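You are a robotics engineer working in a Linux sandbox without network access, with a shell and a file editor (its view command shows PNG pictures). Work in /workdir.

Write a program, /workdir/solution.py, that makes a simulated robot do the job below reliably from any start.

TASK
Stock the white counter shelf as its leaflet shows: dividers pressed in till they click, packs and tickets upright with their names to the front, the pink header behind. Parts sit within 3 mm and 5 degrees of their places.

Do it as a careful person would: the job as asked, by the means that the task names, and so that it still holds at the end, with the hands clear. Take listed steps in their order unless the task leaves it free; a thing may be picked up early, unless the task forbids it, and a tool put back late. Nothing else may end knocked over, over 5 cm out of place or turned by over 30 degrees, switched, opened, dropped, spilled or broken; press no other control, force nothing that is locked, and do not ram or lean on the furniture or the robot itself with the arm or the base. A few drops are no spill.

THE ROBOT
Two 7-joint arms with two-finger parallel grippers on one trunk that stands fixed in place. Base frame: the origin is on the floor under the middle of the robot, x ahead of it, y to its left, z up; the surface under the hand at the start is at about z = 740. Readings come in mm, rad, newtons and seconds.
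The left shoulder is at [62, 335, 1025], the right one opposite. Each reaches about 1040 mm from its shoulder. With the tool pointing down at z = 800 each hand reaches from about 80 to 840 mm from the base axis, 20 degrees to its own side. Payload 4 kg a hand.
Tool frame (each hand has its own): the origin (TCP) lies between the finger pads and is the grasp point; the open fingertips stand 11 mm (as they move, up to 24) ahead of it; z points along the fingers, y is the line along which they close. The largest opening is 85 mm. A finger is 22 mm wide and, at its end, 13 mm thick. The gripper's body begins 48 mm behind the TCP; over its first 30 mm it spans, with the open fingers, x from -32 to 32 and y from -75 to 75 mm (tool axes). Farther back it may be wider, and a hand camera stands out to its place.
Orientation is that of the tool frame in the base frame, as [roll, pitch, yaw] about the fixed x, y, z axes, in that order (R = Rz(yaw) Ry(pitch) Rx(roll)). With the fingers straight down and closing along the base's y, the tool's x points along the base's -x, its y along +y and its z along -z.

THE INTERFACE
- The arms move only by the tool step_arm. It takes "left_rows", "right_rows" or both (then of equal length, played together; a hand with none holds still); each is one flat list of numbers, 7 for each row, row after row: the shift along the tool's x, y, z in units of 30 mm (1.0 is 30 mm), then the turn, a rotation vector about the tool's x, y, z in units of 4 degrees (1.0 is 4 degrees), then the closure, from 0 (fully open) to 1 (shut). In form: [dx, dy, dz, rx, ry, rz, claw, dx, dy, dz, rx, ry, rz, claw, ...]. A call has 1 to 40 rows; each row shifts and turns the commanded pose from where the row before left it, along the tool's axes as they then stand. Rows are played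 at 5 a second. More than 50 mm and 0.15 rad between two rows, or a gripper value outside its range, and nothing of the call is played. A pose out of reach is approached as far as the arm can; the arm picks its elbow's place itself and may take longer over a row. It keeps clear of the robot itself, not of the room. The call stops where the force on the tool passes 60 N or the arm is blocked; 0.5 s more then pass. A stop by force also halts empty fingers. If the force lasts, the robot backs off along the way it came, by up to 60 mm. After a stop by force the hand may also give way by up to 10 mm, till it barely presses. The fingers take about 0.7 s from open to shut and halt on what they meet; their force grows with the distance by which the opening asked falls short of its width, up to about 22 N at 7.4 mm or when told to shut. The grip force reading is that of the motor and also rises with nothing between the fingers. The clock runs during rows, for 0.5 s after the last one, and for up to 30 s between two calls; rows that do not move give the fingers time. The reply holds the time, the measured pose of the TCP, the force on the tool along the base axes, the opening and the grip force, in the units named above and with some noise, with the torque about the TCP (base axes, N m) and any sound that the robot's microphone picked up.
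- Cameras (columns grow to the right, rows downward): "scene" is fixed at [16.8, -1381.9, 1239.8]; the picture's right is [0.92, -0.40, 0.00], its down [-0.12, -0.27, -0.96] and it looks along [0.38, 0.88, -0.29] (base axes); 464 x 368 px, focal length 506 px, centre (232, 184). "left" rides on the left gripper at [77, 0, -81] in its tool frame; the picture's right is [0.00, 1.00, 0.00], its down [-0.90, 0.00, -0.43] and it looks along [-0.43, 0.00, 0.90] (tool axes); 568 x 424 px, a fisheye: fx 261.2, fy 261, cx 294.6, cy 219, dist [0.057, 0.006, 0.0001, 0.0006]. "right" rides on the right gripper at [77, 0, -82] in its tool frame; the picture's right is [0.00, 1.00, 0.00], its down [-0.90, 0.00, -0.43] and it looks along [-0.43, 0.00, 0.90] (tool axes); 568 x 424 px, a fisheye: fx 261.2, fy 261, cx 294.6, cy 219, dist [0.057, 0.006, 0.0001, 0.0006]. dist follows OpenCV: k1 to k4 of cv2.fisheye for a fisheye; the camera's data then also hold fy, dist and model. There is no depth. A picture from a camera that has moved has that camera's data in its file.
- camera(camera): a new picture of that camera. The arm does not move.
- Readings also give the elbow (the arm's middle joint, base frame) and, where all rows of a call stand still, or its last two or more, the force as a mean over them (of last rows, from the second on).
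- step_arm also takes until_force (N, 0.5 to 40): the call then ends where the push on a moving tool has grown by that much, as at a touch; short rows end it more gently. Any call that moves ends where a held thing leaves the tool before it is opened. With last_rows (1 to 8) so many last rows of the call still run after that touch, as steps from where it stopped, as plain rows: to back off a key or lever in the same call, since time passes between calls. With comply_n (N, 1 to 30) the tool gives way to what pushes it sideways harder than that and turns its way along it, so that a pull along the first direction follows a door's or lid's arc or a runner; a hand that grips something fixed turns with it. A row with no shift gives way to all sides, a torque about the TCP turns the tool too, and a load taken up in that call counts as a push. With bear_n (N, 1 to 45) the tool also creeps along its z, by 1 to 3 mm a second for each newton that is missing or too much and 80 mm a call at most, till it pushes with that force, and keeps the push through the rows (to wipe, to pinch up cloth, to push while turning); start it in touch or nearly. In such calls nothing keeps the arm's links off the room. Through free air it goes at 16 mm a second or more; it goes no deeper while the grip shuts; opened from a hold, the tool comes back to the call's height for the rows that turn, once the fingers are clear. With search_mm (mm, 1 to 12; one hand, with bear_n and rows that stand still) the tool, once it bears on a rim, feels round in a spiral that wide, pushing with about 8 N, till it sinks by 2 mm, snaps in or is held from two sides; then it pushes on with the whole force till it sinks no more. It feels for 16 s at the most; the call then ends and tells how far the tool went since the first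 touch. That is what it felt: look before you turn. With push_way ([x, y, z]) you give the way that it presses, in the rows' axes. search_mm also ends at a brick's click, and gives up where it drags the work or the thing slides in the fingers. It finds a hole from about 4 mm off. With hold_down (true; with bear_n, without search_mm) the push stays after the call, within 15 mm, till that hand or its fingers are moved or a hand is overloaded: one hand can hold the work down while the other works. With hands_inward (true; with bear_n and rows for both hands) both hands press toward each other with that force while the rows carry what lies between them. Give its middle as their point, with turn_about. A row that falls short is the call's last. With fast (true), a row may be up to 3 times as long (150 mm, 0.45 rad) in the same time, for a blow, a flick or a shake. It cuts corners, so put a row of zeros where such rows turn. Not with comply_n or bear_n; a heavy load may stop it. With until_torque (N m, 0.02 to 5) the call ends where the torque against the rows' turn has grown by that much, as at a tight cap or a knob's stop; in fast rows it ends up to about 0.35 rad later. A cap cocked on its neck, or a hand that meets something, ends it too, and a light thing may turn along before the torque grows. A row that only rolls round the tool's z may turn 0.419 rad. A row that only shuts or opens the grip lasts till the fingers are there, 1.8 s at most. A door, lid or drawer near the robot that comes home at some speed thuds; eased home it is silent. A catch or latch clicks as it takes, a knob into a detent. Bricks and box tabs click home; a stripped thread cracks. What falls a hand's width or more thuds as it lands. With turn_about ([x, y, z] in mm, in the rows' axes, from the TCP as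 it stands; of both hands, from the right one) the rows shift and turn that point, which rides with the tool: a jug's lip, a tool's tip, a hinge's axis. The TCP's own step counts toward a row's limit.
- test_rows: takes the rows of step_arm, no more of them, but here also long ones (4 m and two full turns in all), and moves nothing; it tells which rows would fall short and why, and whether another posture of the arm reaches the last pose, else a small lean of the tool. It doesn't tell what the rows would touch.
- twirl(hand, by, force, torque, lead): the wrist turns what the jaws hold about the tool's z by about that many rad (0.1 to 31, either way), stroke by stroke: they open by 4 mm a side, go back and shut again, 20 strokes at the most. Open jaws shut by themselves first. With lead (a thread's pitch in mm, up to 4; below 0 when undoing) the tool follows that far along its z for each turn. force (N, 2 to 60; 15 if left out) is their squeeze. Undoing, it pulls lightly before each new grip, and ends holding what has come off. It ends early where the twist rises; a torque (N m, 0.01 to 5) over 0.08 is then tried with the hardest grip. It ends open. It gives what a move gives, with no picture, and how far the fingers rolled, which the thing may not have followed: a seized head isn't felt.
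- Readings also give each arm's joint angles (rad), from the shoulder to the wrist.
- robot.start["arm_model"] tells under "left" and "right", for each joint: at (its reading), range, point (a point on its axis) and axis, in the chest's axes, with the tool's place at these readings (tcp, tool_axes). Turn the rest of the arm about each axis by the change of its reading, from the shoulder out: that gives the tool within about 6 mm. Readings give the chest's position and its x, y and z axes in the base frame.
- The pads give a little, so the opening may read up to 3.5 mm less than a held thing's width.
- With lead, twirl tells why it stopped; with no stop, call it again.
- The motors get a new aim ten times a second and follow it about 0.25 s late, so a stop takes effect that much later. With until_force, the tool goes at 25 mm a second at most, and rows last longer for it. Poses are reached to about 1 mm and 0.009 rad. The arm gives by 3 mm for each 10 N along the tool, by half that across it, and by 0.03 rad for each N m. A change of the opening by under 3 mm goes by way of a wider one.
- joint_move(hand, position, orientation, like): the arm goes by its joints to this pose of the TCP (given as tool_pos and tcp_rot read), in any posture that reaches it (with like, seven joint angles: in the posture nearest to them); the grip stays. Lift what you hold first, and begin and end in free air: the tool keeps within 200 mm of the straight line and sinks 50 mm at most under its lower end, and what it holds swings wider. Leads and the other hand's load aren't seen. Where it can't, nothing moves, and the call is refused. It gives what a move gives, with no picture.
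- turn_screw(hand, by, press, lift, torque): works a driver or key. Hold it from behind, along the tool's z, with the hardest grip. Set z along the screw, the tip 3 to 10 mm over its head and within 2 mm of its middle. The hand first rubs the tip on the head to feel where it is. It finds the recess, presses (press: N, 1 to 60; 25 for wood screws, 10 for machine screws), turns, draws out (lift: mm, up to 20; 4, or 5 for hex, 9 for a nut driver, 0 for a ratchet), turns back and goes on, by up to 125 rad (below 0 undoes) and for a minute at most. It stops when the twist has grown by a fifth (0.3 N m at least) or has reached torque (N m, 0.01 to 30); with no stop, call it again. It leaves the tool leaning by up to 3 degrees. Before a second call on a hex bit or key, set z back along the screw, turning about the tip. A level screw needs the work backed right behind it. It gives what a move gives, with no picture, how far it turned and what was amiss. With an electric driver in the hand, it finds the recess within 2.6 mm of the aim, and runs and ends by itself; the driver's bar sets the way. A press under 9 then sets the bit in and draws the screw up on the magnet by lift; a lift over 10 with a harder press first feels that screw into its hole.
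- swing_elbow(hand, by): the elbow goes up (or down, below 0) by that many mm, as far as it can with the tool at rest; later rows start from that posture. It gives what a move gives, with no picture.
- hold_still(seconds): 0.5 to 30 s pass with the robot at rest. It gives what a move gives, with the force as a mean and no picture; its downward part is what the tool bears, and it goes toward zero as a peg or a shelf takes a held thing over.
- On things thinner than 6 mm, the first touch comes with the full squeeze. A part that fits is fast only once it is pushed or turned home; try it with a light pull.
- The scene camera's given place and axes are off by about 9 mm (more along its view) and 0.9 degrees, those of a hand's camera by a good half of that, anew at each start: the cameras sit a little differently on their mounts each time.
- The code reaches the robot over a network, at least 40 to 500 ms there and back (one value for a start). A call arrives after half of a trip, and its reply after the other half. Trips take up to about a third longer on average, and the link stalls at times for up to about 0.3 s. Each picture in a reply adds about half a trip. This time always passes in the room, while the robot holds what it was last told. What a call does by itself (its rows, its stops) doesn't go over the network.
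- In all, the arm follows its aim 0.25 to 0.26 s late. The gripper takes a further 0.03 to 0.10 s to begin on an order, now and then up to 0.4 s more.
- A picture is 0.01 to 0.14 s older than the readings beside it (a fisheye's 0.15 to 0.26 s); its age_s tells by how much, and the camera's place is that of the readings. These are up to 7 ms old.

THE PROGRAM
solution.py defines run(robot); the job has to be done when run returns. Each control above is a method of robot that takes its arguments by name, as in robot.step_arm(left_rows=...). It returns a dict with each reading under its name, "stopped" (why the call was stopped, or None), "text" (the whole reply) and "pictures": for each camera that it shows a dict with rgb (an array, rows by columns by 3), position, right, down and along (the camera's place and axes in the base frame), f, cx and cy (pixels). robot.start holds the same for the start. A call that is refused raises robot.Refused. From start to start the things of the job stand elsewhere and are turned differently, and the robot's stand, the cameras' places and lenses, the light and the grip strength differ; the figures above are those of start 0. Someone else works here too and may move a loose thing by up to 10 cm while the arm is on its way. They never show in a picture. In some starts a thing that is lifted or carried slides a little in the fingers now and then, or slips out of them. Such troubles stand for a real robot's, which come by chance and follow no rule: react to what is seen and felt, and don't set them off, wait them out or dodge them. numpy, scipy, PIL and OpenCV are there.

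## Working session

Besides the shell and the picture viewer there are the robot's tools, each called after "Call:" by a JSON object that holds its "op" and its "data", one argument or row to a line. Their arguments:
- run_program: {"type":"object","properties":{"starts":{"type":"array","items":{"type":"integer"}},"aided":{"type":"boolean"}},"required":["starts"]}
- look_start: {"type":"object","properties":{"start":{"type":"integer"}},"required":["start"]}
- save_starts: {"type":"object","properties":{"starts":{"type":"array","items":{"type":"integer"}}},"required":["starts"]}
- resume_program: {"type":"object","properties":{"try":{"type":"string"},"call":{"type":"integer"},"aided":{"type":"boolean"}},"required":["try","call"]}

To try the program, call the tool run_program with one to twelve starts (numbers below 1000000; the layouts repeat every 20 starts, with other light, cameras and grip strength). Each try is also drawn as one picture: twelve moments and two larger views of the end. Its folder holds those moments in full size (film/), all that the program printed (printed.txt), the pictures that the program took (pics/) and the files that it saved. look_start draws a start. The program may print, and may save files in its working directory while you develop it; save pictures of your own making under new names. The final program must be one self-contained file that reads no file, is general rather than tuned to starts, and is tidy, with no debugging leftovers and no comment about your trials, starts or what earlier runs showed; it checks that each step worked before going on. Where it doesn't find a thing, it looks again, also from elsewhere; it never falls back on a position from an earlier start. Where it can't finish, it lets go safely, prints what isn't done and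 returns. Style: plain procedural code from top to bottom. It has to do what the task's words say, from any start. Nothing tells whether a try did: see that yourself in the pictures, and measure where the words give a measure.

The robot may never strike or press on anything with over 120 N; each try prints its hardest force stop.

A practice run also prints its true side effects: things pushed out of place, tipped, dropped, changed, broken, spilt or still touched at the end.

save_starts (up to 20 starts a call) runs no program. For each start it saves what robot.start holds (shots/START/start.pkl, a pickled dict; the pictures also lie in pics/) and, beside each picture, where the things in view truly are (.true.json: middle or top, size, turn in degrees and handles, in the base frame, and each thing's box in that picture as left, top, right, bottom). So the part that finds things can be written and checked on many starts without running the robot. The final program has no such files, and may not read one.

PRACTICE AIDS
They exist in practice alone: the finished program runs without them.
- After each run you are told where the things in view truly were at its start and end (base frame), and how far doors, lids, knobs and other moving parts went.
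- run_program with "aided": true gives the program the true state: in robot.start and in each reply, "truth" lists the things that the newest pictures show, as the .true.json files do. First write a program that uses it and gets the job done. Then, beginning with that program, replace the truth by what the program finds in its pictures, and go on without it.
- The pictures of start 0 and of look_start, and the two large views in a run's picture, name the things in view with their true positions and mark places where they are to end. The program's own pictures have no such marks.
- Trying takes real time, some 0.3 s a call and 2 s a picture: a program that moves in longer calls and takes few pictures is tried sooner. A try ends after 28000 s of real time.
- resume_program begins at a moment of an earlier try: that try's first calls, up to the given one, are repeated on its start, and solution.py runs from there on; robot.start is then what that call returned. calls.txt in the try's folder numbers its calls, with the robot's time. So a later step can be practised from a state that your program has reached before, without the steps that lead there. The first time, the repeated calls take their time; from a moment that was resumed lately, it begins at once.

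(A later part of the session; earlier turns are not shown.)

```bash
cd /workdir; ls; wc -l dev/*.py; cat dev/p1_base.py
```

```text
build.sh
dev
dev_015
dev_016
dev_017
dev_021
dev_022
pics
runs
shots
solution.py
start0
tools
view
   232 dev/p1_base.py
   496 dev/p2_see.py
   149 dev/p3_room.py
   317 dev/p4_find.py
   639 dev/p5_job.py
    56 dev/rec.py
    31 dev/x1.py
    61 dev/x10.py
    20 dev/x11.py
    36 dev/x12.py
    39 dev/x2.py
    22 dev/x3.py
    16 dev/x4.py
    55 dev/x5.py
    69 dev/x6.py
    37 dev/x7.py
    42 dev/x8.py
    72 dev/x9.py
    57 dev/xlib.py
  2446 total
from contextlib import suppress
from functools import lru_cache, partial
from itertools import product

import numpy as np
import cv2
from scipy.ndimage import gaussian_filter
from scipy.spatial.transform import Rotation

inv = np.linalg.inv
norm = np.linalg.norm

FULL_OPENING = 85.0
HANDS = ('right', 'left')
SHOULDER = {'right': np.array([62, -335, 1025]), 'left': np.array([62, 335, 1025])}
WRIST_RANGE = 158.0
USUAL_JOINTS = [0.0, 0.3, -0.3, 1.65, 0.1, 1.25, 2.4]

robot = None
reading = {}
asked_opening = {}
mount = {}
wood_tone = {}
heard = []
wound_up = set()


class Mishap(Exception):
    """A step did not work out; the part has to be looked at anew."""


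def shift(x=0.0, y=0.0, z=0.0):
    T = np.eye(4)
    T[:3, 3] = x, y, z
    return T


def turn(axis, degrees):
    T = np.eye(4)
    T[:3, :3] = Rotation.from_euler(axis, degrees, degrees=True).as_matrix()
    return T


def twist(v):
    """The pose given by a shift (mm) and a rotation vector (rad)."""
    T = shift(*v[:3])
    T[:3, :3] = cv2.Rodrigues(np.array(v[3:6], float))[0]
    return T


def rotvec(T):
    return Rotation.from_matrix(T[:3, :3]).as_rotvec()


def apply(T, points):
    return np.asarray(points, float) @ T[:3, :3].T + T[:3, 3]


def apply_each(poses, points):
    return points @ poses[:, :3, :3].transpose(0, 2, 1) + poses[:, None, :3, 3]


def unit(v):
    return v / (norm(v, axis=-1, keepdims=True) + 1e-9)


def heading(T):
    """The turn about the vertical, in degrees, judged by the pose's y axis."""
    return np.degrees(np.arctan2(-T[..., 0, 1], T[..., 1, 1]))


def tilt(T):
    """How far the pose's z axis stands from upright, in degrees."""
    return np.degrees(np.arccos(np.clip(T[2, 2], -1, 1)))


def upward_axis(T):
    """That axis of the pose, or its opposite, which points upward the most, in the pose's own frame."""
    k = abs(T[2, :3]).argmax()
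    return np.eye(3)[k] * np.sign(T[2, k])


def levelled(T):
    """The pose turned on the spot till its upward axis is vertical."""
    up = T[:3, :3] @ upward_axis(T)
    tip = twist(np.r_[0, 0, 0, unit(np.cross(up, [0, 0, 1])) * np.arccos(min(up[2], 1))])
    return shift(*T[:3, 3]) @ tip @ shift(*-T[:3, 3]) @ T


def apart(A, B):
    """Distance (mm) and angle (degrees) between two poses."""
    return norm(A[:3, 3] - B[:3, 3]), np.degrees(norm(rotvec(inv(A) @ B)))


DOWN, HALF_TURN = turn('y', 180), turn('z', 180)


def pointing_down(x, y, z, yaw):
    return shift(x, y, z) @ turn('z', yaw) @ DOWN


def tool(hand):
    T = shift(*reading[hand + '_tool_pos'])
    T[:3, :3] = Rotation.from_euler('xyz', reading[hand + '_tcp_rot']).as_matrix()
    return T


def opening(hand):
    return reading[hand + '_gripper_width']


def bearing(hand, T):
    return np.degrees(np.arctan2(T[..., 1, 3] - SHOULDER[hand][1], T[..., 0, 3] - SHOULDER[hand][0]))


def wrist_turn(hand, T):
    """How far the wrist stands from the middle of its range, where the camera faces away from the shoulder."""
    return (heading(T) - bearing(hand, T)) % 360 - 180


def extension(hand, T):
    return norm(T[..., :3, 3] - 309.5 * T[..., :3, 2] - SHOULDER[hand], axis=-1)


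def in_reach(hand, T):
    return (256 < extension(hand, T)) & (extension(hand, T) < 722) & (abs(wrist_turn(hand, T)) < WRIST_RANGE)


def reaches(hand, *poses):
    return in_reach(hand, np.array(poses)).all()


def stretch(hand, A, B, speed):
    """Poses, one a row, that lead straight from A to B and start and end gently."""
    yaw_a, yaw_b = (bearing(hand, T) + wrist_turn(hand, T) for T in (A, B))
    lean_a, lean_b = turn('z', -yaw_a) @ A, turn('z', -yaw_b) @ B
    lean = rotvec(inv(lean_a) @ lean_b)
    length = max(norm(B[:3, 3] - A[:3, 3]), 320 * (np.radians(abs(yaw_b - yaw_a)) + norm(lean)))
    sizes = np.ones(1)
    while sizes.sum() < length:
        k = np.arange(len(sizes) + 1)
        sizes = np.minimum(speed, np.minimum(6 * 2.0 ** k, 1.5 * 2.0 ** k[::-1]))
    poses = []
    for s in np.cumsum(sizes) / sizes.sum():
        T = turn('z', yaw_a + s * (yaw_b - yaw_a)) @ lean_a @ twist(np.r_[0, 0, 0, s * lean])
        T[:3, 3] = A[:3, 3] + s * (B[:3, 3] - A[:3, 3])
        poses.append(T)
    return poses


def way_through(hand, goals, speed):
    poses = [tool(hand)]
    for goal in goals:
        poses += stretch(hand, poses[-1], goal, speed)
    return poses[1:]


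def rows_through(hand, poses):
    """The rows, as one flat list, that take the tool from where it is through these poses."""
    rows = []
    for A, B in zip([tool(hand)] + poses, poses):
        step = inv(A) @ B
        rows += [*(step[:3, 3] / 30), *(np.degrees(rotvec(step)) / 4), 1 - asked_opening[hand] / FULL_OPENING]
    return [float(value) for value in rows]


def take(reply):
    reading.update(reply)
    heard.append(str(reply.get('heard', '')))
    if 'left the tool' in (reply['stopped'] or ''):
        raise Mishap('the part slipped out of the fingers')
    return not reply['stopped']


def play(hand, poses, **options):
    """Takes the tool through these poses and tells whether nothing stopped it."""
    for i in range(0, len(poses), 39):
        piece = poses[i:i + 39]
        if not take(robot.step_arm(**{hand + '_rows': rows_through(hand, piece + piece[-1:])}, **options)):
            return False
        if np.any(np.greater(apart(tool(hand), piece[-1]), (13, 6))):
            wound_up.add(hand)
            raise Mishap(f'the {hand} hand fell short')
    return True


def move(hand, *goals, speed=42.0):
    if not play(hand, way_through(hand, goals, speed)):
        raise Mishap(f'the {hand} hand was stopped')


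def take_posture(hand, T):
    """Takes the empty hand to a pose in free air, with the arm in the posture that its reach is reckoned for."""
    for rise, fraction in product((0, 80), (0, 0.5, 1)):
        by_way_of = shift(z=rise) @ T @ turn('z', fraction * wrist_turn(hand, T))
        with suppress(robot.Refused):
            take(robot.joint_move(hand=hand, position=by_way_of[:3, 3].tolist(), like=USUAL_JOINTS,
                                  orientation=Rotation.from_matrix(by_way_of[:3, :3]).as_euler('xyz').tolist()))
            break
    move(hand, T)
    wound_up.discard(hand)


def can_move(hand, *goals):
    poses = way_through(hand, goals, 42)
    return 'every row is in reach' in robot.test_rows(**{hand + '_rows': rows_through(hand, poses[::-3][:40][::-1])})['text']


def settle(hand, goal, within=0.8):
    """Takes out what is left of the error after a move, unless something is in the way."""
    for _ in range(4):
        distance, angle = apart(tool(hand), goal)
        resistance = unit((tool(hand) - goal)[:3, 3]) @ reading[hand + '_ft_force']
        if (distance > within or angle > within / 2) and resistance < 2.5:
            move(hand, goal, speed=6)


def feel(hand, goal, force, speed):
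    """Goes toward the goal and tells whether the tool met something; a touch counts when it repeats or clicks."""
    for _ in range(8):
        before = tool(hand)
        if play(hand, way_through(hand, [goal], speed), until_force=force):
            return False
        if apart(before, tool(hand))[0] < 1.2 or 'snap' in heard[-1]:
            break
    return True


def set_opening(hand, width):
    asked_opening[hand] = float(np.clip(width, 0, FULL_OPENING))
    with suppress(Mishap):
        play(hand, [tool(hand)])
```

```bash
cd /workdir; cat dev/p2_see.py
```

```text
# Shapes. A box is its lowest and its highest corner. The shelf's frame lies on the table under the
# middle of its lanes, a part's frame in its middle; x is the width, y points to the back, z up.

TABLE = 740.0
LANES = {'white': -144.0, 'yellow': -48.0, 'blue': 48.0, 'black': 144.0}
CORNERS = np.array([[x, y, z] for x in (0, 1) for y in (0, 1) for z in (0, 1)])


def box(x0, x1, y0, y1, z0, z1):
    return np.array([[x0, y0, z0], [x1, y1, z1]], float)


def centred(*size):
    return np.outer([-0.5, 0.5], size)


def grown(b, by):
    return b + np.outer([-1, 1], np.ones(3) * by)


def corners(b):
    return b[0] + CORNERS * (b[1] - b[0])


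def lattice(b, step):
    """Points that fill a box up to its faces."""
    axes = [np.linspace(low, high, int(np.ceil((high - low) / step)) + 1) for low, high in b.T]
    return np.stack(np.meshgrid(*axes), -1).reshape(-1, 3)


def frame_of(b, step):
    """Points along a box's twelve edges."""
    points = lattice(b, step)
    return points[(np.isclose(points, b[0]) | np.isclose(points, b[1])).sum(1) >= 2]


def pillow():
    """Points on a pack: a box with round edges and slightly bulging sides."""
    half, radius = np.array([37.3, 21.6, 35.7]), 9.5
    p = np.sin(lattice(centred(2, 2, 2), 0.17) * np.pi / 2)
    p = p[abs(p).max(1) > 0.999] * half
    core = np.clip(p, radius - half, half - radius)
    p = core + radius * unit(p - core)
    return p * (1 - (p / half) ** 2 @ [[0, 0.035, 0], [0.04, 0, 0], [0, 0.075, 0]])


def blade():
    arc = np.radians(np.arange(0, 91, 18))
    side = np.r_[[[59, -18]], np.c_[48 + 11 * np.cos(arc), 15 + 11 * np.sin(arc)]]
    return np.array([[x, sign * y, z] for x in (-1.5, 1.5) for sign in (-1, 1) for y, z in side])


SHELF_WALLS = [box(-196, 196, -80.5, 73.5, 0, 10), box(-196, 196, -66.5, -62.5, 0, 28),
               box(-196, -192, -66.5, 62.5, 0, 60), box(192, 196, -66.5, 62.5, 0, 60),
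               box(-196, 196, 62.5, 73.5, 0, 75), box(-93.7, 93.7, 62.5, 73.5, 0, 91)]
SHELF_WALLS += [box(u - 31.4, u + 31.4, -79.9, -70.1, 0, 22) for u in LANES.values()]
SHELF_SLOTS = [box(-91.2, 91.2, 64.8, 71.2, 75, 91)]
SHELF_SLOTS += [box(u - 28.8, u + 28.8, -77.3, -72.7, 11, 22) for u in LANES.values()]
SHELF_BOXES = SHELF_WALLS + [box(-192, 192, -62.5, 62.5, 0, 20)]

SIZE = {'divider': (12, 123, 52), 'pack': (84, 44, 71.5), 'ticket': (56, 3, 36), 'header': (180, 4, 62)}
PIECES = {'divider': [blade(), corners(box(-6, 6, -61.5, 61.5, -26, -18))],
          'pack': [pillow()],
          'ticket': [corners(centred(*SIZE['ticket']))],
          'header': [corners(centred(*SIZE['header']))],
          'shelf': [corners(b) for b in SHELF_BOXES]}
BOXES = {kind: [np.array([p.min(0), p.max(0)]) for p in pieces] for kind, pieces in PIECES.items()}
BOXES.update({'pack': [centred(*SIZE['pack'])], 'table': [box(-2000, 2000, -2000, 2000, -50, 0)],
              'leaflet': [box(-210, 210, -3, 6, z, z + 39) for z in range(0, 310, 39)],
              'ticket rack': [box(-31.5, 31.5, -5, 5, -26, -6), box(-52, 52, -18, 18, -26, -18)],
              'header rack': [box(-93, 93, -5.5, 5.5, -39, -15), box(-106, 106, -18, 18, -39, -31)]})
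CORE = {'divider': (5, 120, 52), 'pack': (72, 41, 68), 'ticket': (56, 3, 36), 'header': (180, 4, 62),
        'shelf': (392, 150, 56)}
STRIPE = np.array([[-34, -15.6, 34.7], [34, -15.6, 34.7], [34, -9.8, 35.7], [-34, -9.8, 35.7]])
CHANCE = np.random.default_rng(0)
SEEDS = 9000


def fingertip(width):
    """How far the fingertips stand ahead of the TCP at this opening."""
    return 24.3 - 57 * (1 - np.sqrt(1 - ((width / 2 - 6) / 57) ** 2))


def gripper_boxes(width):
    """Boxes in the tool frame that hold the fingers, their links and the gripper's body."""
    w, tip = width / 2, fingertip(width)
    side = [box(-11, 11, w, w + 13, tip - 20, tip), box(-11, 11, w, w + 16, tip - 40, tip - 20),
            box(-14, 14, w, w + 32, tip - 58, tip - 40), box(-20, 20, 0.6 * w, w + 10, tip - 75, tip - 45),
            box(-20, 20, 12, 72, -100, tip - 66)]
    return side + [b[::-1] * [0, -1, 0] + b * [1, 0, 1] for b in side] + [box(-38, 38, -45, 45, -150, -72)]


# Pictures. Colours are told apart by log(R/G), log(G/B) and log brightness, all taken against the
# table's wood; each shade has a middle and a spread.

SHADES = [('wood', (0, 0, 0), (0.06, 0.08, 0.45)), ('wood', (0.12, 0.12, -0.8), (0.06, 0.1, 0.45)),
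          ('white', (-0.22, -0.35, 0.55), (0.08, 0.08, 0.35)), ('white', (-0.2, -0.32, -0.02), (0.08, 0.08, 0.22)),
          ('black', (-0.2, -0.32, -0.88), (0.1, 0.1, 0.32)), ('black', (-0.07, -0.12, -1.25), (0.08, 0.11, 0.33)),
          ('blue', (-0.66, -0.63, 0.15), (0.14, 0.09, 0.5)), ('yellow', (-0.1, 0.38, 0.2), (0.05, 0.14, 0.5)),
          ('pink', (0.55, -0.62, 0.1), (0.22, 0.13, 0.5)), ('teal', (-0.7, -0.28, -0.1), (0.2, 0.07, 0.5)),
          ('orange', (0.2, 0.03, 0.25), (0.06, 0.1, 0.35)), ('ochre', (0.04, 0.39, 0.05), (0.04, 0.12, 0.4))]
GREYS = ['white', 'black']
STRIPES = {'white': 'orange', 'yellow': 'ochre', 'blue': 'white', 'black': 'teal'}


def tones(picture):
    r, g, b = np.log(cv2.GaussianBlur(picture['rgb'].astype(np.float32), (0, 0), 0.6) + 6).transpose(2, 0, 1)
    return np.dstack([r - g, g - b, (r + g + b) / 3])


def look(hand):
    picture = robot.camera(camera=hand)['pictures'][hand]
    pose = shift(*picture['position'])
    pose[:3, :3] = Rotation.from_matrix(np.c_[picture['right'], picture['down'], picture['along']]).as_matrix()
    tone = tones(picture)
    view = {'hand': hand, 'pose': pose, 'picture': picture, 'tones': tone, 'tool': tool(hand), 'opening': opening(hand)}
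    if hand not in wood_tone:
        wood_tone[hand] = np.median(tone[(abs(tone[..., :2] - [0.28, 0.42]) < [0.2, 0.24]).all(2)], 0)
    odds = {}
    for colour, middle, spread in SHADES:
        distance = (((tone - np.float32(wood_tone[hand] + middle)) / np.float32(spread)) ** 2).sum(2)
        odds[colour] = odds.get(colour, 0) + (1 + distance / 6) ** -5
    total = sum(odds.values())
    view['shares'] = {colour: (255 * odd / total).astype(np.uint8) for colour, odd in odds.items()}
    return view


def share(view, colours):
    """For each pixel, how likely it is to be of one of these colours."""
    return sum(view['shares'][colour].astype(np.float32) for colour in colours) / 255


def eye(view):
    return view['pose'] @ mount[view['hand']]


def project(view, points, camera=None):
    picture = view['picture']
    p = apply(inv(eye(view) if camera is None else camera), points)
    r = np.hypot(p[..., 0], p[..., 1]) + 1e-9
    angle = np.arctan2(r, p[..., 2])
    scale = angle * np.polyval([*picture['dist'][::-1], 1], angle ** 2) / r
    return p[..., :2] * scale[..., None] * [picture['f'], picture['fy']] + [picture['cx'] - 0.5, picture['cy'] - 0.5]


def sample(image, pixels, mode=cv2.INTER_LINEAR):
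    return cv2.remap(image, pixels.astype(np.float32), None, mode)


def crosses(points, origins, boxes):
    """Which of the segments from the points to the origins pass through a box."""
    way = origins - points + 1e-9
    hit = np.zeros(way.shape[:-1], bool)
    for low, high in boxes:
        a, b = (low - points) / way, (high - points) / way
        enter, leave = np.minimum(a, b).max(-1), np.maximum(a, b).min(-1)
        hit |= (leave > np.maximum(enter, 0)) & (enter < 1)
    return hit


def hidden(points, origin, pose, boxes, margin):
    return crosses(apply(inv(pose), points), apply(inv(pose), origin), [grown(b, margin) for b in boxes])


def cover(mask, view, pose, boxes):
    """Clears the pixels of the mask in which these boxes appear."""
    for b in boxes:
        pixels = project(view, apply(pose, frame_of(b, 25)))
        cv2.fillConvexPoly(mask, cv2.convexHull(np.round(pixels).astype(np.int32)), 0)


def clear_pixels(view):
    """A mask of the pixels that show neither the gripper nor the dark rim of the lens."""
    if 'clear' not in view:
        picture = view['picture']
        mask = np.zeros(picture['rgb'].shape[:2], np.uint8)
        cv2.circle(mask, (round(picture['cx']), round(picture['cy'])), round(1.12 * picture['f']), 1, -1)
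        cover(mask, view, view['tool'], gripper_boxes(view['opening']))
        view['clear'] = cv2.erode(mask, np.ones((5, 5), np.uint8), borderValue=0)
    return view['clear']


# Fitting shapes to the edges in pictures.

def along_ring(ring, step):
    """Points along a closed chain of corners, each with the chain's direction there."""
    ways = np.roll(ring, -1, 0) - ring
    lengths = norm(ways, axis=1) + 1e-9
    ends = np.cumsum(lengths)
    s = np.arange(step / 2, ends[-1], step)
    k = np.searchsorted(ends, s)
    ways = ways[k] / lengths[k, None]
    return ring[k] + (s - ends[k] + lengths[k])[:, None] * ways, ways


def outline(kind, origin, step):
    """Points on a shape's outline as seen from the origin, with the shape to their left."""
    found = []
    for i, piece in enumerate(PIECES[kind]):
        rays = piece - origin
        ahead = (rays / norm(rays, axis=1, keepdims=True)).mean(0)
        first = np.cross(ahead, np.eye(3)[abs(ahead).argmin()])
        flat = rays @ np.c_[first, np.cross(ahead, first)] / (rays @ ahead).clip(1e-3)[:, None]
        hull = cv2.convexHull(flat.astype(np.float32), clockwise=True, returnPoints=False)[:, 0]
        points, ways = along_ring(piece[hull], step)
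        outward = np.cross(points - origin, ways)
        beside = points + 0.7 * outward / (norm(outward, axis=1, keepdims=True) + 1e-9)
        free = ~crosses(origin + 9 * (beside - origin), origin, BOXES[kind][:i] + BOXES[kind][i + 1:])
        found.append((points[free], ways[free]))
    return tuple(np.concatenate(a) for a in zip(*found))


def shelf_rims(origin):
    """Points on those upper edges of the shelf that show from the origin, with the top face to their left."""
    rims = [along_ring(corners(b)[[3, 7, 5, 1]], 5) for b in SHELF_SLOTS]
    for b in SHELF_WALLS:
        points, ways = along_ring(corners(b)[[1, 5, 7, 3]], 5)
        beside = points + np.cross(ways, [0, 0, 1]) - [0, 0, 0.5]
        free = ~crosses(beside, beside + 0.01, SHELF_BOXES)
        rims.append((points[free], ways[free]))
    points, ways = (np.concatenate(a) for a in zip(*rims))
    shown = ~crosses(points, origin, [grown(b, -0.25) for b in SHELF_BOXES])
    return points[shown], ways[shown]


def find_edges(view, image, pose, points, ways, reach):
    """Looks across each predicted edge point for the picture's edge; in a one-channel image, for a rising one.

    Gives the points for which one was found, their edge pixels, the directions across them, and how
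    many points were in view."""
    pixels = project(view, apply(pose, points))
    along = project(view, apply(pose, points + ways)) - pixels
    along /= norm(along, axis=1, keepdims=True) + 1e-9
    across = along[:, ::-1] * [1, -1]
    steps = np.arange(-4 * reach - 2, 4 * reach + 3) / 4
    lines = pixels[:, None] + steps[:, None] * across[:, None]
    if not len(lines):
        return points, pixels, across, 0
    values = sum(sample(image, lines + k * along[:, None], cv2.INTER_CUBIC) for k in (-1, 0, 1)) / 3
    change = values[:, 4:] - values[:, :-4]
    strength = change if image.ndim == 2 else norm(change, axis=2) / np.sqrt(3)
    k = strength[:, 1:-1].argmax(1) + 1
    before, peak, after = (strength[np.arange(len(k)), k + i] for i in (-1, 0, 1))
    offset = steps[k + 2] + 0.125 * (before - after) / (before - 2 * peak + after - 1e-9)
    seen = sample(clear_pixels(view), lines, cv2.INTER_NEAREST).all(1)
    found = seen & (peak > 4) & (peak > before) & (peak >= after)
    return points[found], (pixels + offset[:, None] * across)[found], across[found], seen.sum()


def solve(errors, start, give, scale):
    """Robust least squares; give tells how far each unknown may be expected to lie from zero."""
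    x, free = np.array(start, float), np.flatnonzero(give)
    prior = (0.7 / np.asarray(give, float)[free]) ** 2
    for _ in range(4):
        e = errors(x)
        J = np.array([(errors(x + 1e-5 * d) - e) / 1e-5 for d in np.eye(len(x))[free]]).T
        weighted = J.T / (1 + (e / scale) ** 2)
        x[free] -= np.linalg.solve(weighted @ J + np.diag(prior), weighted @ e + prior * x[free])
    return x, errors(x)


def edge_errors(matches, pose, mounted=None):
    return np.concatenate([((project(view, apply(pose, points), mounted if mounted is None else view['pose'] @ mounted) - pixels)
                            * across).sum(1) for view, points, pixels, across, _ in matches])


def in_the_way(view, points, others):
    """Which of the points lie behind one of the other things, or next to its outline."""
    origin = eye(view)[:3, 3]
    blocked = np.zeros(len(points), bool)
    for other in others:
        if norm(other['pose'][:2, 3] - points[:, :2], axis=1).min(initial=1e9) < 320:
            blocked |= hidden(points + 2 * unit(origin - points), origin, other['pose'], BOXES[other['kind']], 1.0)
    return blocked


def fit_shelf(views, guess, others=(), calibrate=False, doubt=30.0):
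    """Fits the shelf's pose, known to within doubt, to one hand's views; with calibrate, also how that camera sits.

    The outline against the wood gives the rough fit, the rims the fine one."""
    hand, x = views[0]['hand'], np.zeros(12)
    mounted = mount[hand]
    give = np.r_[np.multiply([1, 1, 0, 0, 0, 0.004], doubt), np.multiply([3, 3, 5, 0.007, 0.007, 0.007], calibrate)]
    for rough, reach in ((True, 20), (True, 10), (True, 5), (False, 3), (False, 3), (False, 2), (False, 1.5)):
        pose, matches = guess @ twist(x), []
        for view in views:
            origin = apply(inv(pose), eye(view)[:3, 3])
            if rough:
                points, ways = outline('shelf', origin, 4)
                image = -20 * share(view, ['wood'])
            else:
                points, ways = shelf_rims(origin)
                image = view['picture']['rgb'][..., 2].astype(np.float32)
            shown = ~in_the_way(view, apply(pose, points), others)
            matches.append((view, *find_edges(view, image, pose, points[shown], ways[shown], reach)))
        if sum(len(match[1]) for match in matches) < 30:
            return guess, 0.0
        x, e = solve(lambda x: edge_errors(matches, guess @ twist(x), mounted @ twist(x[6:])), x, give, 0.25 * reach)
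        mount[hand] = mounted @ twist(x[6:])
        for view in views * calibrate:
            view.pop('clear', None)
    return guess @ twist(x), (abs(e) < 1).sum() / sum(match[-1] for match in matches)


def colours_of(part):
    """The colours that a part's body may show in the light or in the shade, its own first; a ticket's back is grey."""
    own = list(LANES) if part['colour'] == 'mixed' else [part['colour']]
    return own + [grey for grey in GREYS if part['kind'] in ('divider', 'ticket') and grey not in own]


def likeness(view, colours):
    """As share; but in front of the shelf, white tells nothing of a part whose own colour is another."""
    beside = np.ones(view['picture']['rgb'].shape[:2], np.uint8)
    if 'white' in colours[1:]:
        cover(beside, view, shelf['pose'], SHELF_BOXES)
    return share(view, colours) - share(view, ['white']) * (1 - beside)


def crease(kind, origin):
    """Points on the edge where a card's face meets its top; it lies close to the outline and is easily taken for it."""
    half = np.divide(SIZE[kind], 2)
    edge = lattice(box(-1, 1, 1, 1, 1, 1) * half * [1, np.sign(origin[1]), 1], 2.5)
    shown = np.full(len(edge), origin[2] > half[2] and abs(origin[1]) > 0.2 * norm(origin))
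    return edge[shown], np.tile([1.0, 0, 0], (shown.sum(), 1))


def fit_part(part, views, guess, give, others=(), within=12, about=None):
    """Fits a part's outline to the views, from within so many pixels: first to its colour, then to edges of any kind.

    Give is its freedom along and about the base's axes, or those of about. Gives the pose and the share of
    the outline that lies on an edge."""
    about = shift(*guess[:3, 3]) if about is None else about
    x, rest = np.zeros(6), inv(about) @ guess
    stripe = [STRIPES[part['colour']]] if part['kind'] == 'pack' else []
    for reach in [reach for reach in (12, 7, 4.5, 4, 3, 2, 1.5) if reach <= within]:
        pose, matches = about @ twist(x) @ rest, []
        for view in views:
            origin = apply(inv(pose), eye(view)[:3, 3])
            contours = [(*outline(part['kind'], origin, 2.5), colours_of(part) + stripe)]
            if stripe and unit(origin - STRIPE[0])[2] > 0.4:
                contours.append((*along_ring(STRIPE, 1.5), stripe))
            if within <= 2:
                contours.append((*crease(part['kind'], origin), None))
            for points, ways, colours in contours:
                shown = ~in_the_way(view, apply(pose, points), others)
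                image = 20 * likeness(view, colours) if reach > 4 else view['picture']['rgb'].astype(np.float32)
                matches.append((view, *find_edges(view, image, pose, points[shown], ways[shown], reach)))
        if sum(len(match[1]) for match in matches) < 12:
            return guess, 0.0
        x, e = solve(lambda x: edge_errors(matches, about @ twist(x) @ rest), x, give, 0.3 * reach)
    return about @ twist(x) @ rest, (abs(e) < 1).sum() / sum(match[-1] for match in matches)


# Searching by colour. A pose scores by how much more of the colour lies inside its outline than around it.

def colour_maps(colours, views, others):
    """For each view where these colours are, and which pixels count: not those of known things of such colour."""
    maps = []
    for view in views:
        counts = clear_pixels(view).copy()
        for other in others:
            if other['colour'] in (colours[:1] if other['kind'] == 'shelf' else colours + ['mixed']):
                cover(counts, view, other['pose'], [grown(b, 1.5) for b in BOXES[other['kind']]])
        maps.append((view, np.dstack([likeness(view, colours) * counts, counts])))
    return maps


def mean_colour(maps, poses, points, half=None):
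    """The colour's mean at these points for each pose, and in how many views they show.

    With half, the points lie on the edges of a box of that half size, and only its outline counts."""
    placed, total = apply_each(poses, points), np.zeros((len(poses), 2))
    for view, image in maps:
        values = sample(image, project(view, placed))
        if half is not None:
            origin = np.einsum('nij,ni->nj', poses[:, :3, :3], eye(view)[:3, 3] - poses[:, :3, 3])
            facing = np.isclose(abs(points), half) & (np.sign(points) * origin[:, None] > half)
            values *= (facing.sum(2) == 1)[..., None]
        total += values.mean(1)
    return total[:, 0] / (total[:, 1] + 1e-6), total[:, 1]


def contrast(maps, kind, poses):
    core = centred(*CORE[kind])
    step = max(CORE[kind]) / 4
    inside, shown = mean_colour(maps, poses, lattice(core * 0.88, step))
    around, _ = mean_colour(maps, poses, frame_of(grown(core, 5), step), core[1] + 5)
    return (inside - around) * np.minimum(1, shown / min(2.0, 0.7 * len(maps)))


def climb(scoring, pose, loose, spreads):
    """Moves a pose over the table while its score grows; if loose, also up and down and out of level. Gives score and pose."""
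    for spread in spreads:
        for _ in range(3):
            steps = CHANCE.normal(size=(81, 6)) * spread * np.array([1, 1, loose, loose / 40, loose / 40, 1 / 40])
            steps[0] = 0
            tries = np.tile(pose, (len(steps), 1, 1))
            tries[:, :3, 3] += steps[:, :3]
            tries[:, :3, :3] = Rotation.from_rotvec(steps[:, 3:]).as_matrix() @ pose[:3, :3]
            scores = scoring(tries)
            pose = tries[scores.argmax()]
            if scores.max() < scores[0] + 0.02:
                break
    return scores.max(), pose


def search(kind, maps, spots, rests, loose=False, count=4):
    """The best matching poses, with their scores, among these ways to rest on these spots."""
    seeds = []
    for height in {round(rest[2, 3], 1) for rest in rests}:
        centres = np.array([shift(x, y, z + height) for x, y, z in spots])
        colour, shown = mean_colour(maps, centres, corners(centred(2, 2, 2)))
        around, _ = mean_colour(maps, centres, frame_of(centred(1.4, 1.4, 0) * max(CORE[kind]), max(CORE[kind]) / 2))
        likely = np.argsort((around / 2 - colour) * np.minimum(1, shown / min(2.0, 0.7 * len(maps))))[:SEEDS // len(rests)]
        seeds += [centres[likely] @ shift(z=-height) @ rest for rest in rests if round(rest[2, 3], 1) == height]
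    seeds = np.concatenate(seeds)
    scoring = partial(contrast, maps, kind)
    scores, found = scoring(seeds), []
    for _ in range(count):
        pose = seeds[scores.argmax()]
        scores[(norm(seeds[:, :3, 3] - pose[:3, 3], axis=1) < 20) & (abs(seeds[:, :3, :3] * pose[:3, :3]).sum(1).min(1) > 0.8)] = -1
        lengthwise = np.array([shift(*np.eye(3)[np.argmax(CORE[kind])] * step) for step in range(-60, 61, 4)])
        slid = climb(scoring, pose, loose, (5, 3.5))[1] @ lengthwise
        found.append(climb(scoring, slid[scoring(slid).argmax()], loose, (2.5, 1.5, 1)))
    return sorted(found, key=lambda item: -item[0])


def stripe_scores(part, views, poses):
    """How much more of its stripe's colour a pack has on the stripe than beside it, in each of these similar poses."""
    above = [view for view in views if unit(apply(inv(poses[0]), eye(view)[:3, 3]) - STRIPE[0])[2] > 0.25]
    maps = colour_maps([STRIPES[part['colour']]], above, [])
    line = lattice(box(-30, 30, -14, -11.5, 35.3, 35.3), 2.5)
    return mean_colour(maps, poses, line)[0] - mean_colour(maps, poses @ shift(y=8), line)[0]


# Print. The upper part of a front face is sampled on a grid, given in fractions of the part's size.

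FACE = np.dstack(np.broadcast_arrays(np.linspace(-0.43, 0.43, 49), -0.5, np.linspace(0.42, -0.14, 21)[:, None]))


def showing(part, pose, views):
    """The views that show a part's front in this pose, the best first."""
    points, found = apply(pose, FACE[::4, ::6].reshape(-1, 3) * CORE[part['kind']]), []
    for view in views:
        origin = apply(inv(pose), eye(view)[:3, 3])
        clear = sample(clear_pixels(view), project(view, points[None]), cv2.INTER_NEAREST)[0] > 0
        if unit(origin)[1] < -0.2 and (clear & ~in_the_way(view, points, [other for other in parts if other is not part])).mean() > 0.85:
            found.append((origin[1] / norm(origin) ** 3, view))
    return [view for _, view in sorted(found, key=lambda item: item[0])]


def face_tones(kind, view, poses):
    points = apply_each(poses, FACE.reshape(-1, 3) * CORE[kind])
    return sample(view['tones'], project(view, points)).reshape(-1, *FACE.shape)


def lettering(tone):
    return gaussian_filter(tone[..., 2], 1.2, axes=(-2, -1)) - gaussian_filter(tone[..., 2], 6, axes=(-2, -1))


def print_match(part, pose, views, unseen=0.0):
    """How well the print that a part shows about this pose agrees with the print that it showed at first.

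    A faint pattern counts for little. The header has the same print on its back."""
    sides = [pose, pose @ HALF_TURN][:1 + (part['kind'] == 'header')]
    seen = [lettering(face_tones(part['kind'], view, side[None])[0]) for side in sides for view in showing(part, side, views)]
    known = lettering(part['face'])[2:-2, 2:-2]
    return max((cv2.matchTemplate(letters, known, cv2.TM_CCOEFF_NORMED).max() * min(1, 2 * letters.std() / known.std())
                for letters in seen), default=unseen)


def print_scores(part, views, poses):
    """As print_match, but at exactly these poses, and as the mean of views that all show the face."""
    seen = lettering(np.array([face_tones(part['kind'], view, poses) for view in views])).reshape(len(views), len(poses), -1)
    return (unit(seen) @ unit(lettering(part['face']).ravel())).mean(0)


def search_print(part, views, anchor):
    """The likeliest poses of a ticket that stands or leans near the anchor, found by its print in each view.

    One view tells the line of sight; along it, the ticket is put on each height that can bear it there."""
    grid = np.dstack(np.broadcast_arrays(np.arange(-130, 131), 0, np.arange(65, -66, -1)[:, None]))
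    hits, poses = [], []
    for view, angle, lean in product(views, range(-30, 31, 15), range(-75, 46, 15)):
        plane, origin = anchor @ turn('z', angle) @ turn('x', lean), eye(view)[:3, 3]
        if unit(apply(inv(plane), origin))[1] < -0.25:
            pixels = project(view, apply(plane, grid))
            scores = cv2.matchTemplate(lettering(sample(view['tones'], pixels)), lettering(part['face']), cv2.TM_CCOEFF_NORMED)
            coloured = cv2.blur(sample(view['shares'][part['colour']] * clear_pixels(view), pixels), FACE.shape[1::-1], anchor=(0, 0))
            _, score, _, (column, row) = cv2.minMaxLoc(scores * (coloured[:scores.shape[0], :scores.shape[1]] > 70))
            hits.append((score, origin, plane @ shift(*grid[row, column] - FACE[0, 0] * CORE['ticket'])))
    for (_, origin, pose), height in product(sorted(hits, key=lambda hit: -hit[0])[:3], (0, 10.5, 21)):
        sight = apply(pose, FACE.mean((0, 1)) * CORE['ticket']) - origin
        poses.append(shift(*sight * (TABLE + height - bottom('ticket', pose)) / sight[2]) @ pose)
    note('print hits', np.array(sorted([hit[0] for hit in hits])[::-1][:5]))
    return poses
```

```bash
cd /workdir; cat dev/p3_room.py
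```

```text
# The room as far as it is known. Each thing has a kind, a colour and a pose. A part also gets a place,
# and while it is carried, the hand and its pose in that hand's tool frame.

shelf = {'kind': 'shelf', 'colour': 'white'}
fixtures = [{'kind': 'table', 'colour': 'wood', 'pose': shift(z=TABLE)}]
parts = []
work_area = np.zeros((2, 3))
PARKED = {'right': pointing_down(380, -480, 1020, -60), 'left': pointing_down(330, 430, 1020, 55)}
MAP_ORIGIN, MAP_CELL, MAP_SIZE = np.array([0, -900]), 3.0, (350, 600)
CARRY_HEIGHT, CARRY_GAP = 40.0, 18.0


def name(part):
    return part['kind'] if part['kind'] == 'divider' else f"{part['colour']} {part['kind']}"


def places_of(part):
    """The places that the leaflet shows for such a part, in the shelf's frame, in the order of filling."""
    u = LANES.get(part['colour'])
    return {'divider': [(96, 0, 37), (0, 0, 37), (-96, 0, 37)], 'pack': [(u, 29, 55.75), (u, -29, 55.75)],
            'ticket': [(u, -75, 29)], 'header': [(0, 68, 106)]}[part['kind']]


def all_but(part=None):
    return [thing for thing in fixtures + parts if thing is not part and not thing.get('lost')]


def box_corners(kind, pose):
    return apply(pose, np.concatenate([corners(b) for b in BOXES[kind]]))


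def bottom(kind, pose):
    return box_corners(kind, pose)[:, 2].min()


@lru_cache
def gripper_points(width):
    camera, wrist = box(38, 100, -28, 28, -125, -68), box(-46, 46, -46, 46, -330, -150)
    return np.concatenate([lattice(b, 6 if b[1, 2] > -50 else 16) for b in gripper_boxes(width) + [camera, wrist]])


def clearance(points, things):
    """How near the points come to any of the things, of which none counts as thinner than 9 mm; below zero inside one."""
    nearest = 60.0
    for thing in things:
        local = apply(inv(thing['pose']), points)
        low, high = local.min(0), local.max(0)
        for b in BOXES[thing['kind']]:
            b = grown(b, (9 - b[1] + b[0]).clip(0) / 2)
            if np.maximum(b[0] - high, low - b[1]).max() < nearest:
                beyond = np.maximum(b[0] - local, local - b[1])
                nearest = min(nearest, (norm(beyond.clip(0), axis=1) + beyond.max(1).clip(max=0)).min())
    return nearest


def room_for(width, poses, things):
    return min(clearance(apply(T, gripper_points(round(width))), things) for T in poses)


def travel(hand, goal):
    """Takes the empty hand to the goal, above everything and, where the leaflet is in the way, in front of it."""
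    if hand in wound_up:
        unwind(hand)
    here, width = tool(hand), asked_opening[hand]
    if max(apart(here, goal)) < 15:
        return move(hand, goal)
    tallest = max([TABLE + 92] + [box_corners(part['kind'], part['pose'])[:, 2].max() for part in parts])
    ends = [shift(z=max(0, tallest + 15 - apply(T, gripper_points(round(width)))[:, 2].min())) @ T for T in (here, goal)]
    for back in (0, 60, 120):
        stops = [ends[0]] + [shift(-back) @ T for T in ends if back] + [ends[1]]
        if room_for(width, way_through(hand, stops, 45)[2::2] + ends, [f for f in fixtures if f['kind'] == 'leaflet']) > 5:
            break
    else:
        stops = ends
    move(hand, *stops, goal)


def unwind(hand):
    """An arm that has fallen short or passed a part over may have turned its wrist or elbow the other way round."""
    wound_up.remove(hand)
    with suppress(Mishap):
        travel(hand, PARKED[hand])
    take_posture(hand, PARKED[hand])


def make_way_for(hand):
    """Parks the other hand."""
    other = HANDS[1 - HANDS.index(hand)]
    if apart(tool(other), PARKED[other])[0] > 20:
        travel(other, PARKED[other])


def map_cells(points):
    return np.clip(np.round((points[..., :2] - MAP_ORIGIN) / MAP_CELL).astype(np.int32), 0, np.subtract(MAP_SIZE, 1))


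def skyline(things):
    """A map of how high the things stand above the table."""
    heights = np.zeros(MAP_SIZE, np.float32)
    blocks = [apply(thing['pose'], corners(b)) for thing in things for b in BOXES[thing['kind']]]
    for block in sorted(blocks, key=lambda block: block[:, 2].max()):
        cv2.fillConvexPoly(heights, cv2.convexHull(map_cells(block)[:, ::-1].copy()), block[:, 2].max() - TABLE)
    return heights


def beneath(heights, footprint, margin):
    """The map of the greatest height under a footprint, for each place of its origin."""
    cells = np.round(footprint[:, 1::-1] / MAP_CELL).astype(np.int32)
    pad = round(margin / MAP_CELL)
    half = abs(cells).max() + pad
    kernel = np.zeros((2 * half + 1,) * 2, np.uint8)
    cv2.fillConvexPoly(kernel, cv2.convexHull(cells + half), 1)
    return cv2.dilate(heights, cv2.dilate(kernel, cv2.getStructuringElement(cv2.MORPH_ELLIPSE, (2 * pad + 1,) * 2)))


def route(part, goal):
    """Poses of the tool that bring the held part to the goal, round things rather than high over them.

    The way has two straight legs; the part is turned where they meet."""
    kind, hand, held = part['kind'], part['hand'], part['held']
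    ends = tool(hand) @ held, goal
    load = np.r_[box_corners(kind, np.eye(4)), apply(inv(held), corners(centred(22, opening(hand) + 26, 0)))]
    heights = skyline(all_but(part))
    bends = np.r_[[T[:3, 3] for T in ends], lattice(work_area, 15)]
    cost, levels = 0, []
    for T in ends:
        line = T[:3, 3] + np.linspace(0, 1, 120)[:, None, None] * (bends - T[:3, 3])
        under = beneath(heights, load @ T[:3, :3].T, 4)[tuple(map_cells(line).T)].max(1)
        levels.append(np.maximum(under + CARRY_GAP, CARRY_HEIGHT))
        there = np.tile(T @ inv(held), (len(bends), 1, 1))
        there[:, :2, 3] += (bends - T[:3, 3])[:, :2]
        cost = cost + (norm((bends - T[:3, 3])[:, :2], axis=1) + 30) * levels[-1] + 1e6 * ~in_reach(hand, there)
    swept = np.concatenate([apply(turn('z', angle), load @ T[:3, :3].T) for T in ends for angle in range(0, 360, 15)])
    if apart(*ends)[1] > 3:
        levels.append(np.maximum(beneath(heights, swept, 6)[tuple(map_cells(bends).T)] + CARRY_GAP, levels[1]))
    best = (cost + 150 * levels[-1]).argmin()
    first, second, turning = (levels[i][best] for i in (0, 1, -1))
    stops = [(0, ends[0][:3, 3], first), (0, bends[best], first), (0, bends[best], turning), (1, bends[best], turning),
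             (1, bends[best], second), (1, goal[:3, 3], second)]
    poses = []
    for end, (x, y, _), level in stops:
        T = ends[end]
        pose = shift(x - T[0, 3], y - T[1, 3], TABLE + level - bottom(kind, T)) @ T @ inv(held)
        if not poses or max(apart(pose, poses[-1])) > 0.5:
            poses.append(pose)
    note('route', name(part), bends[best][:2], first, turning, second)
    return poses + [goal @ inv(held)]
```

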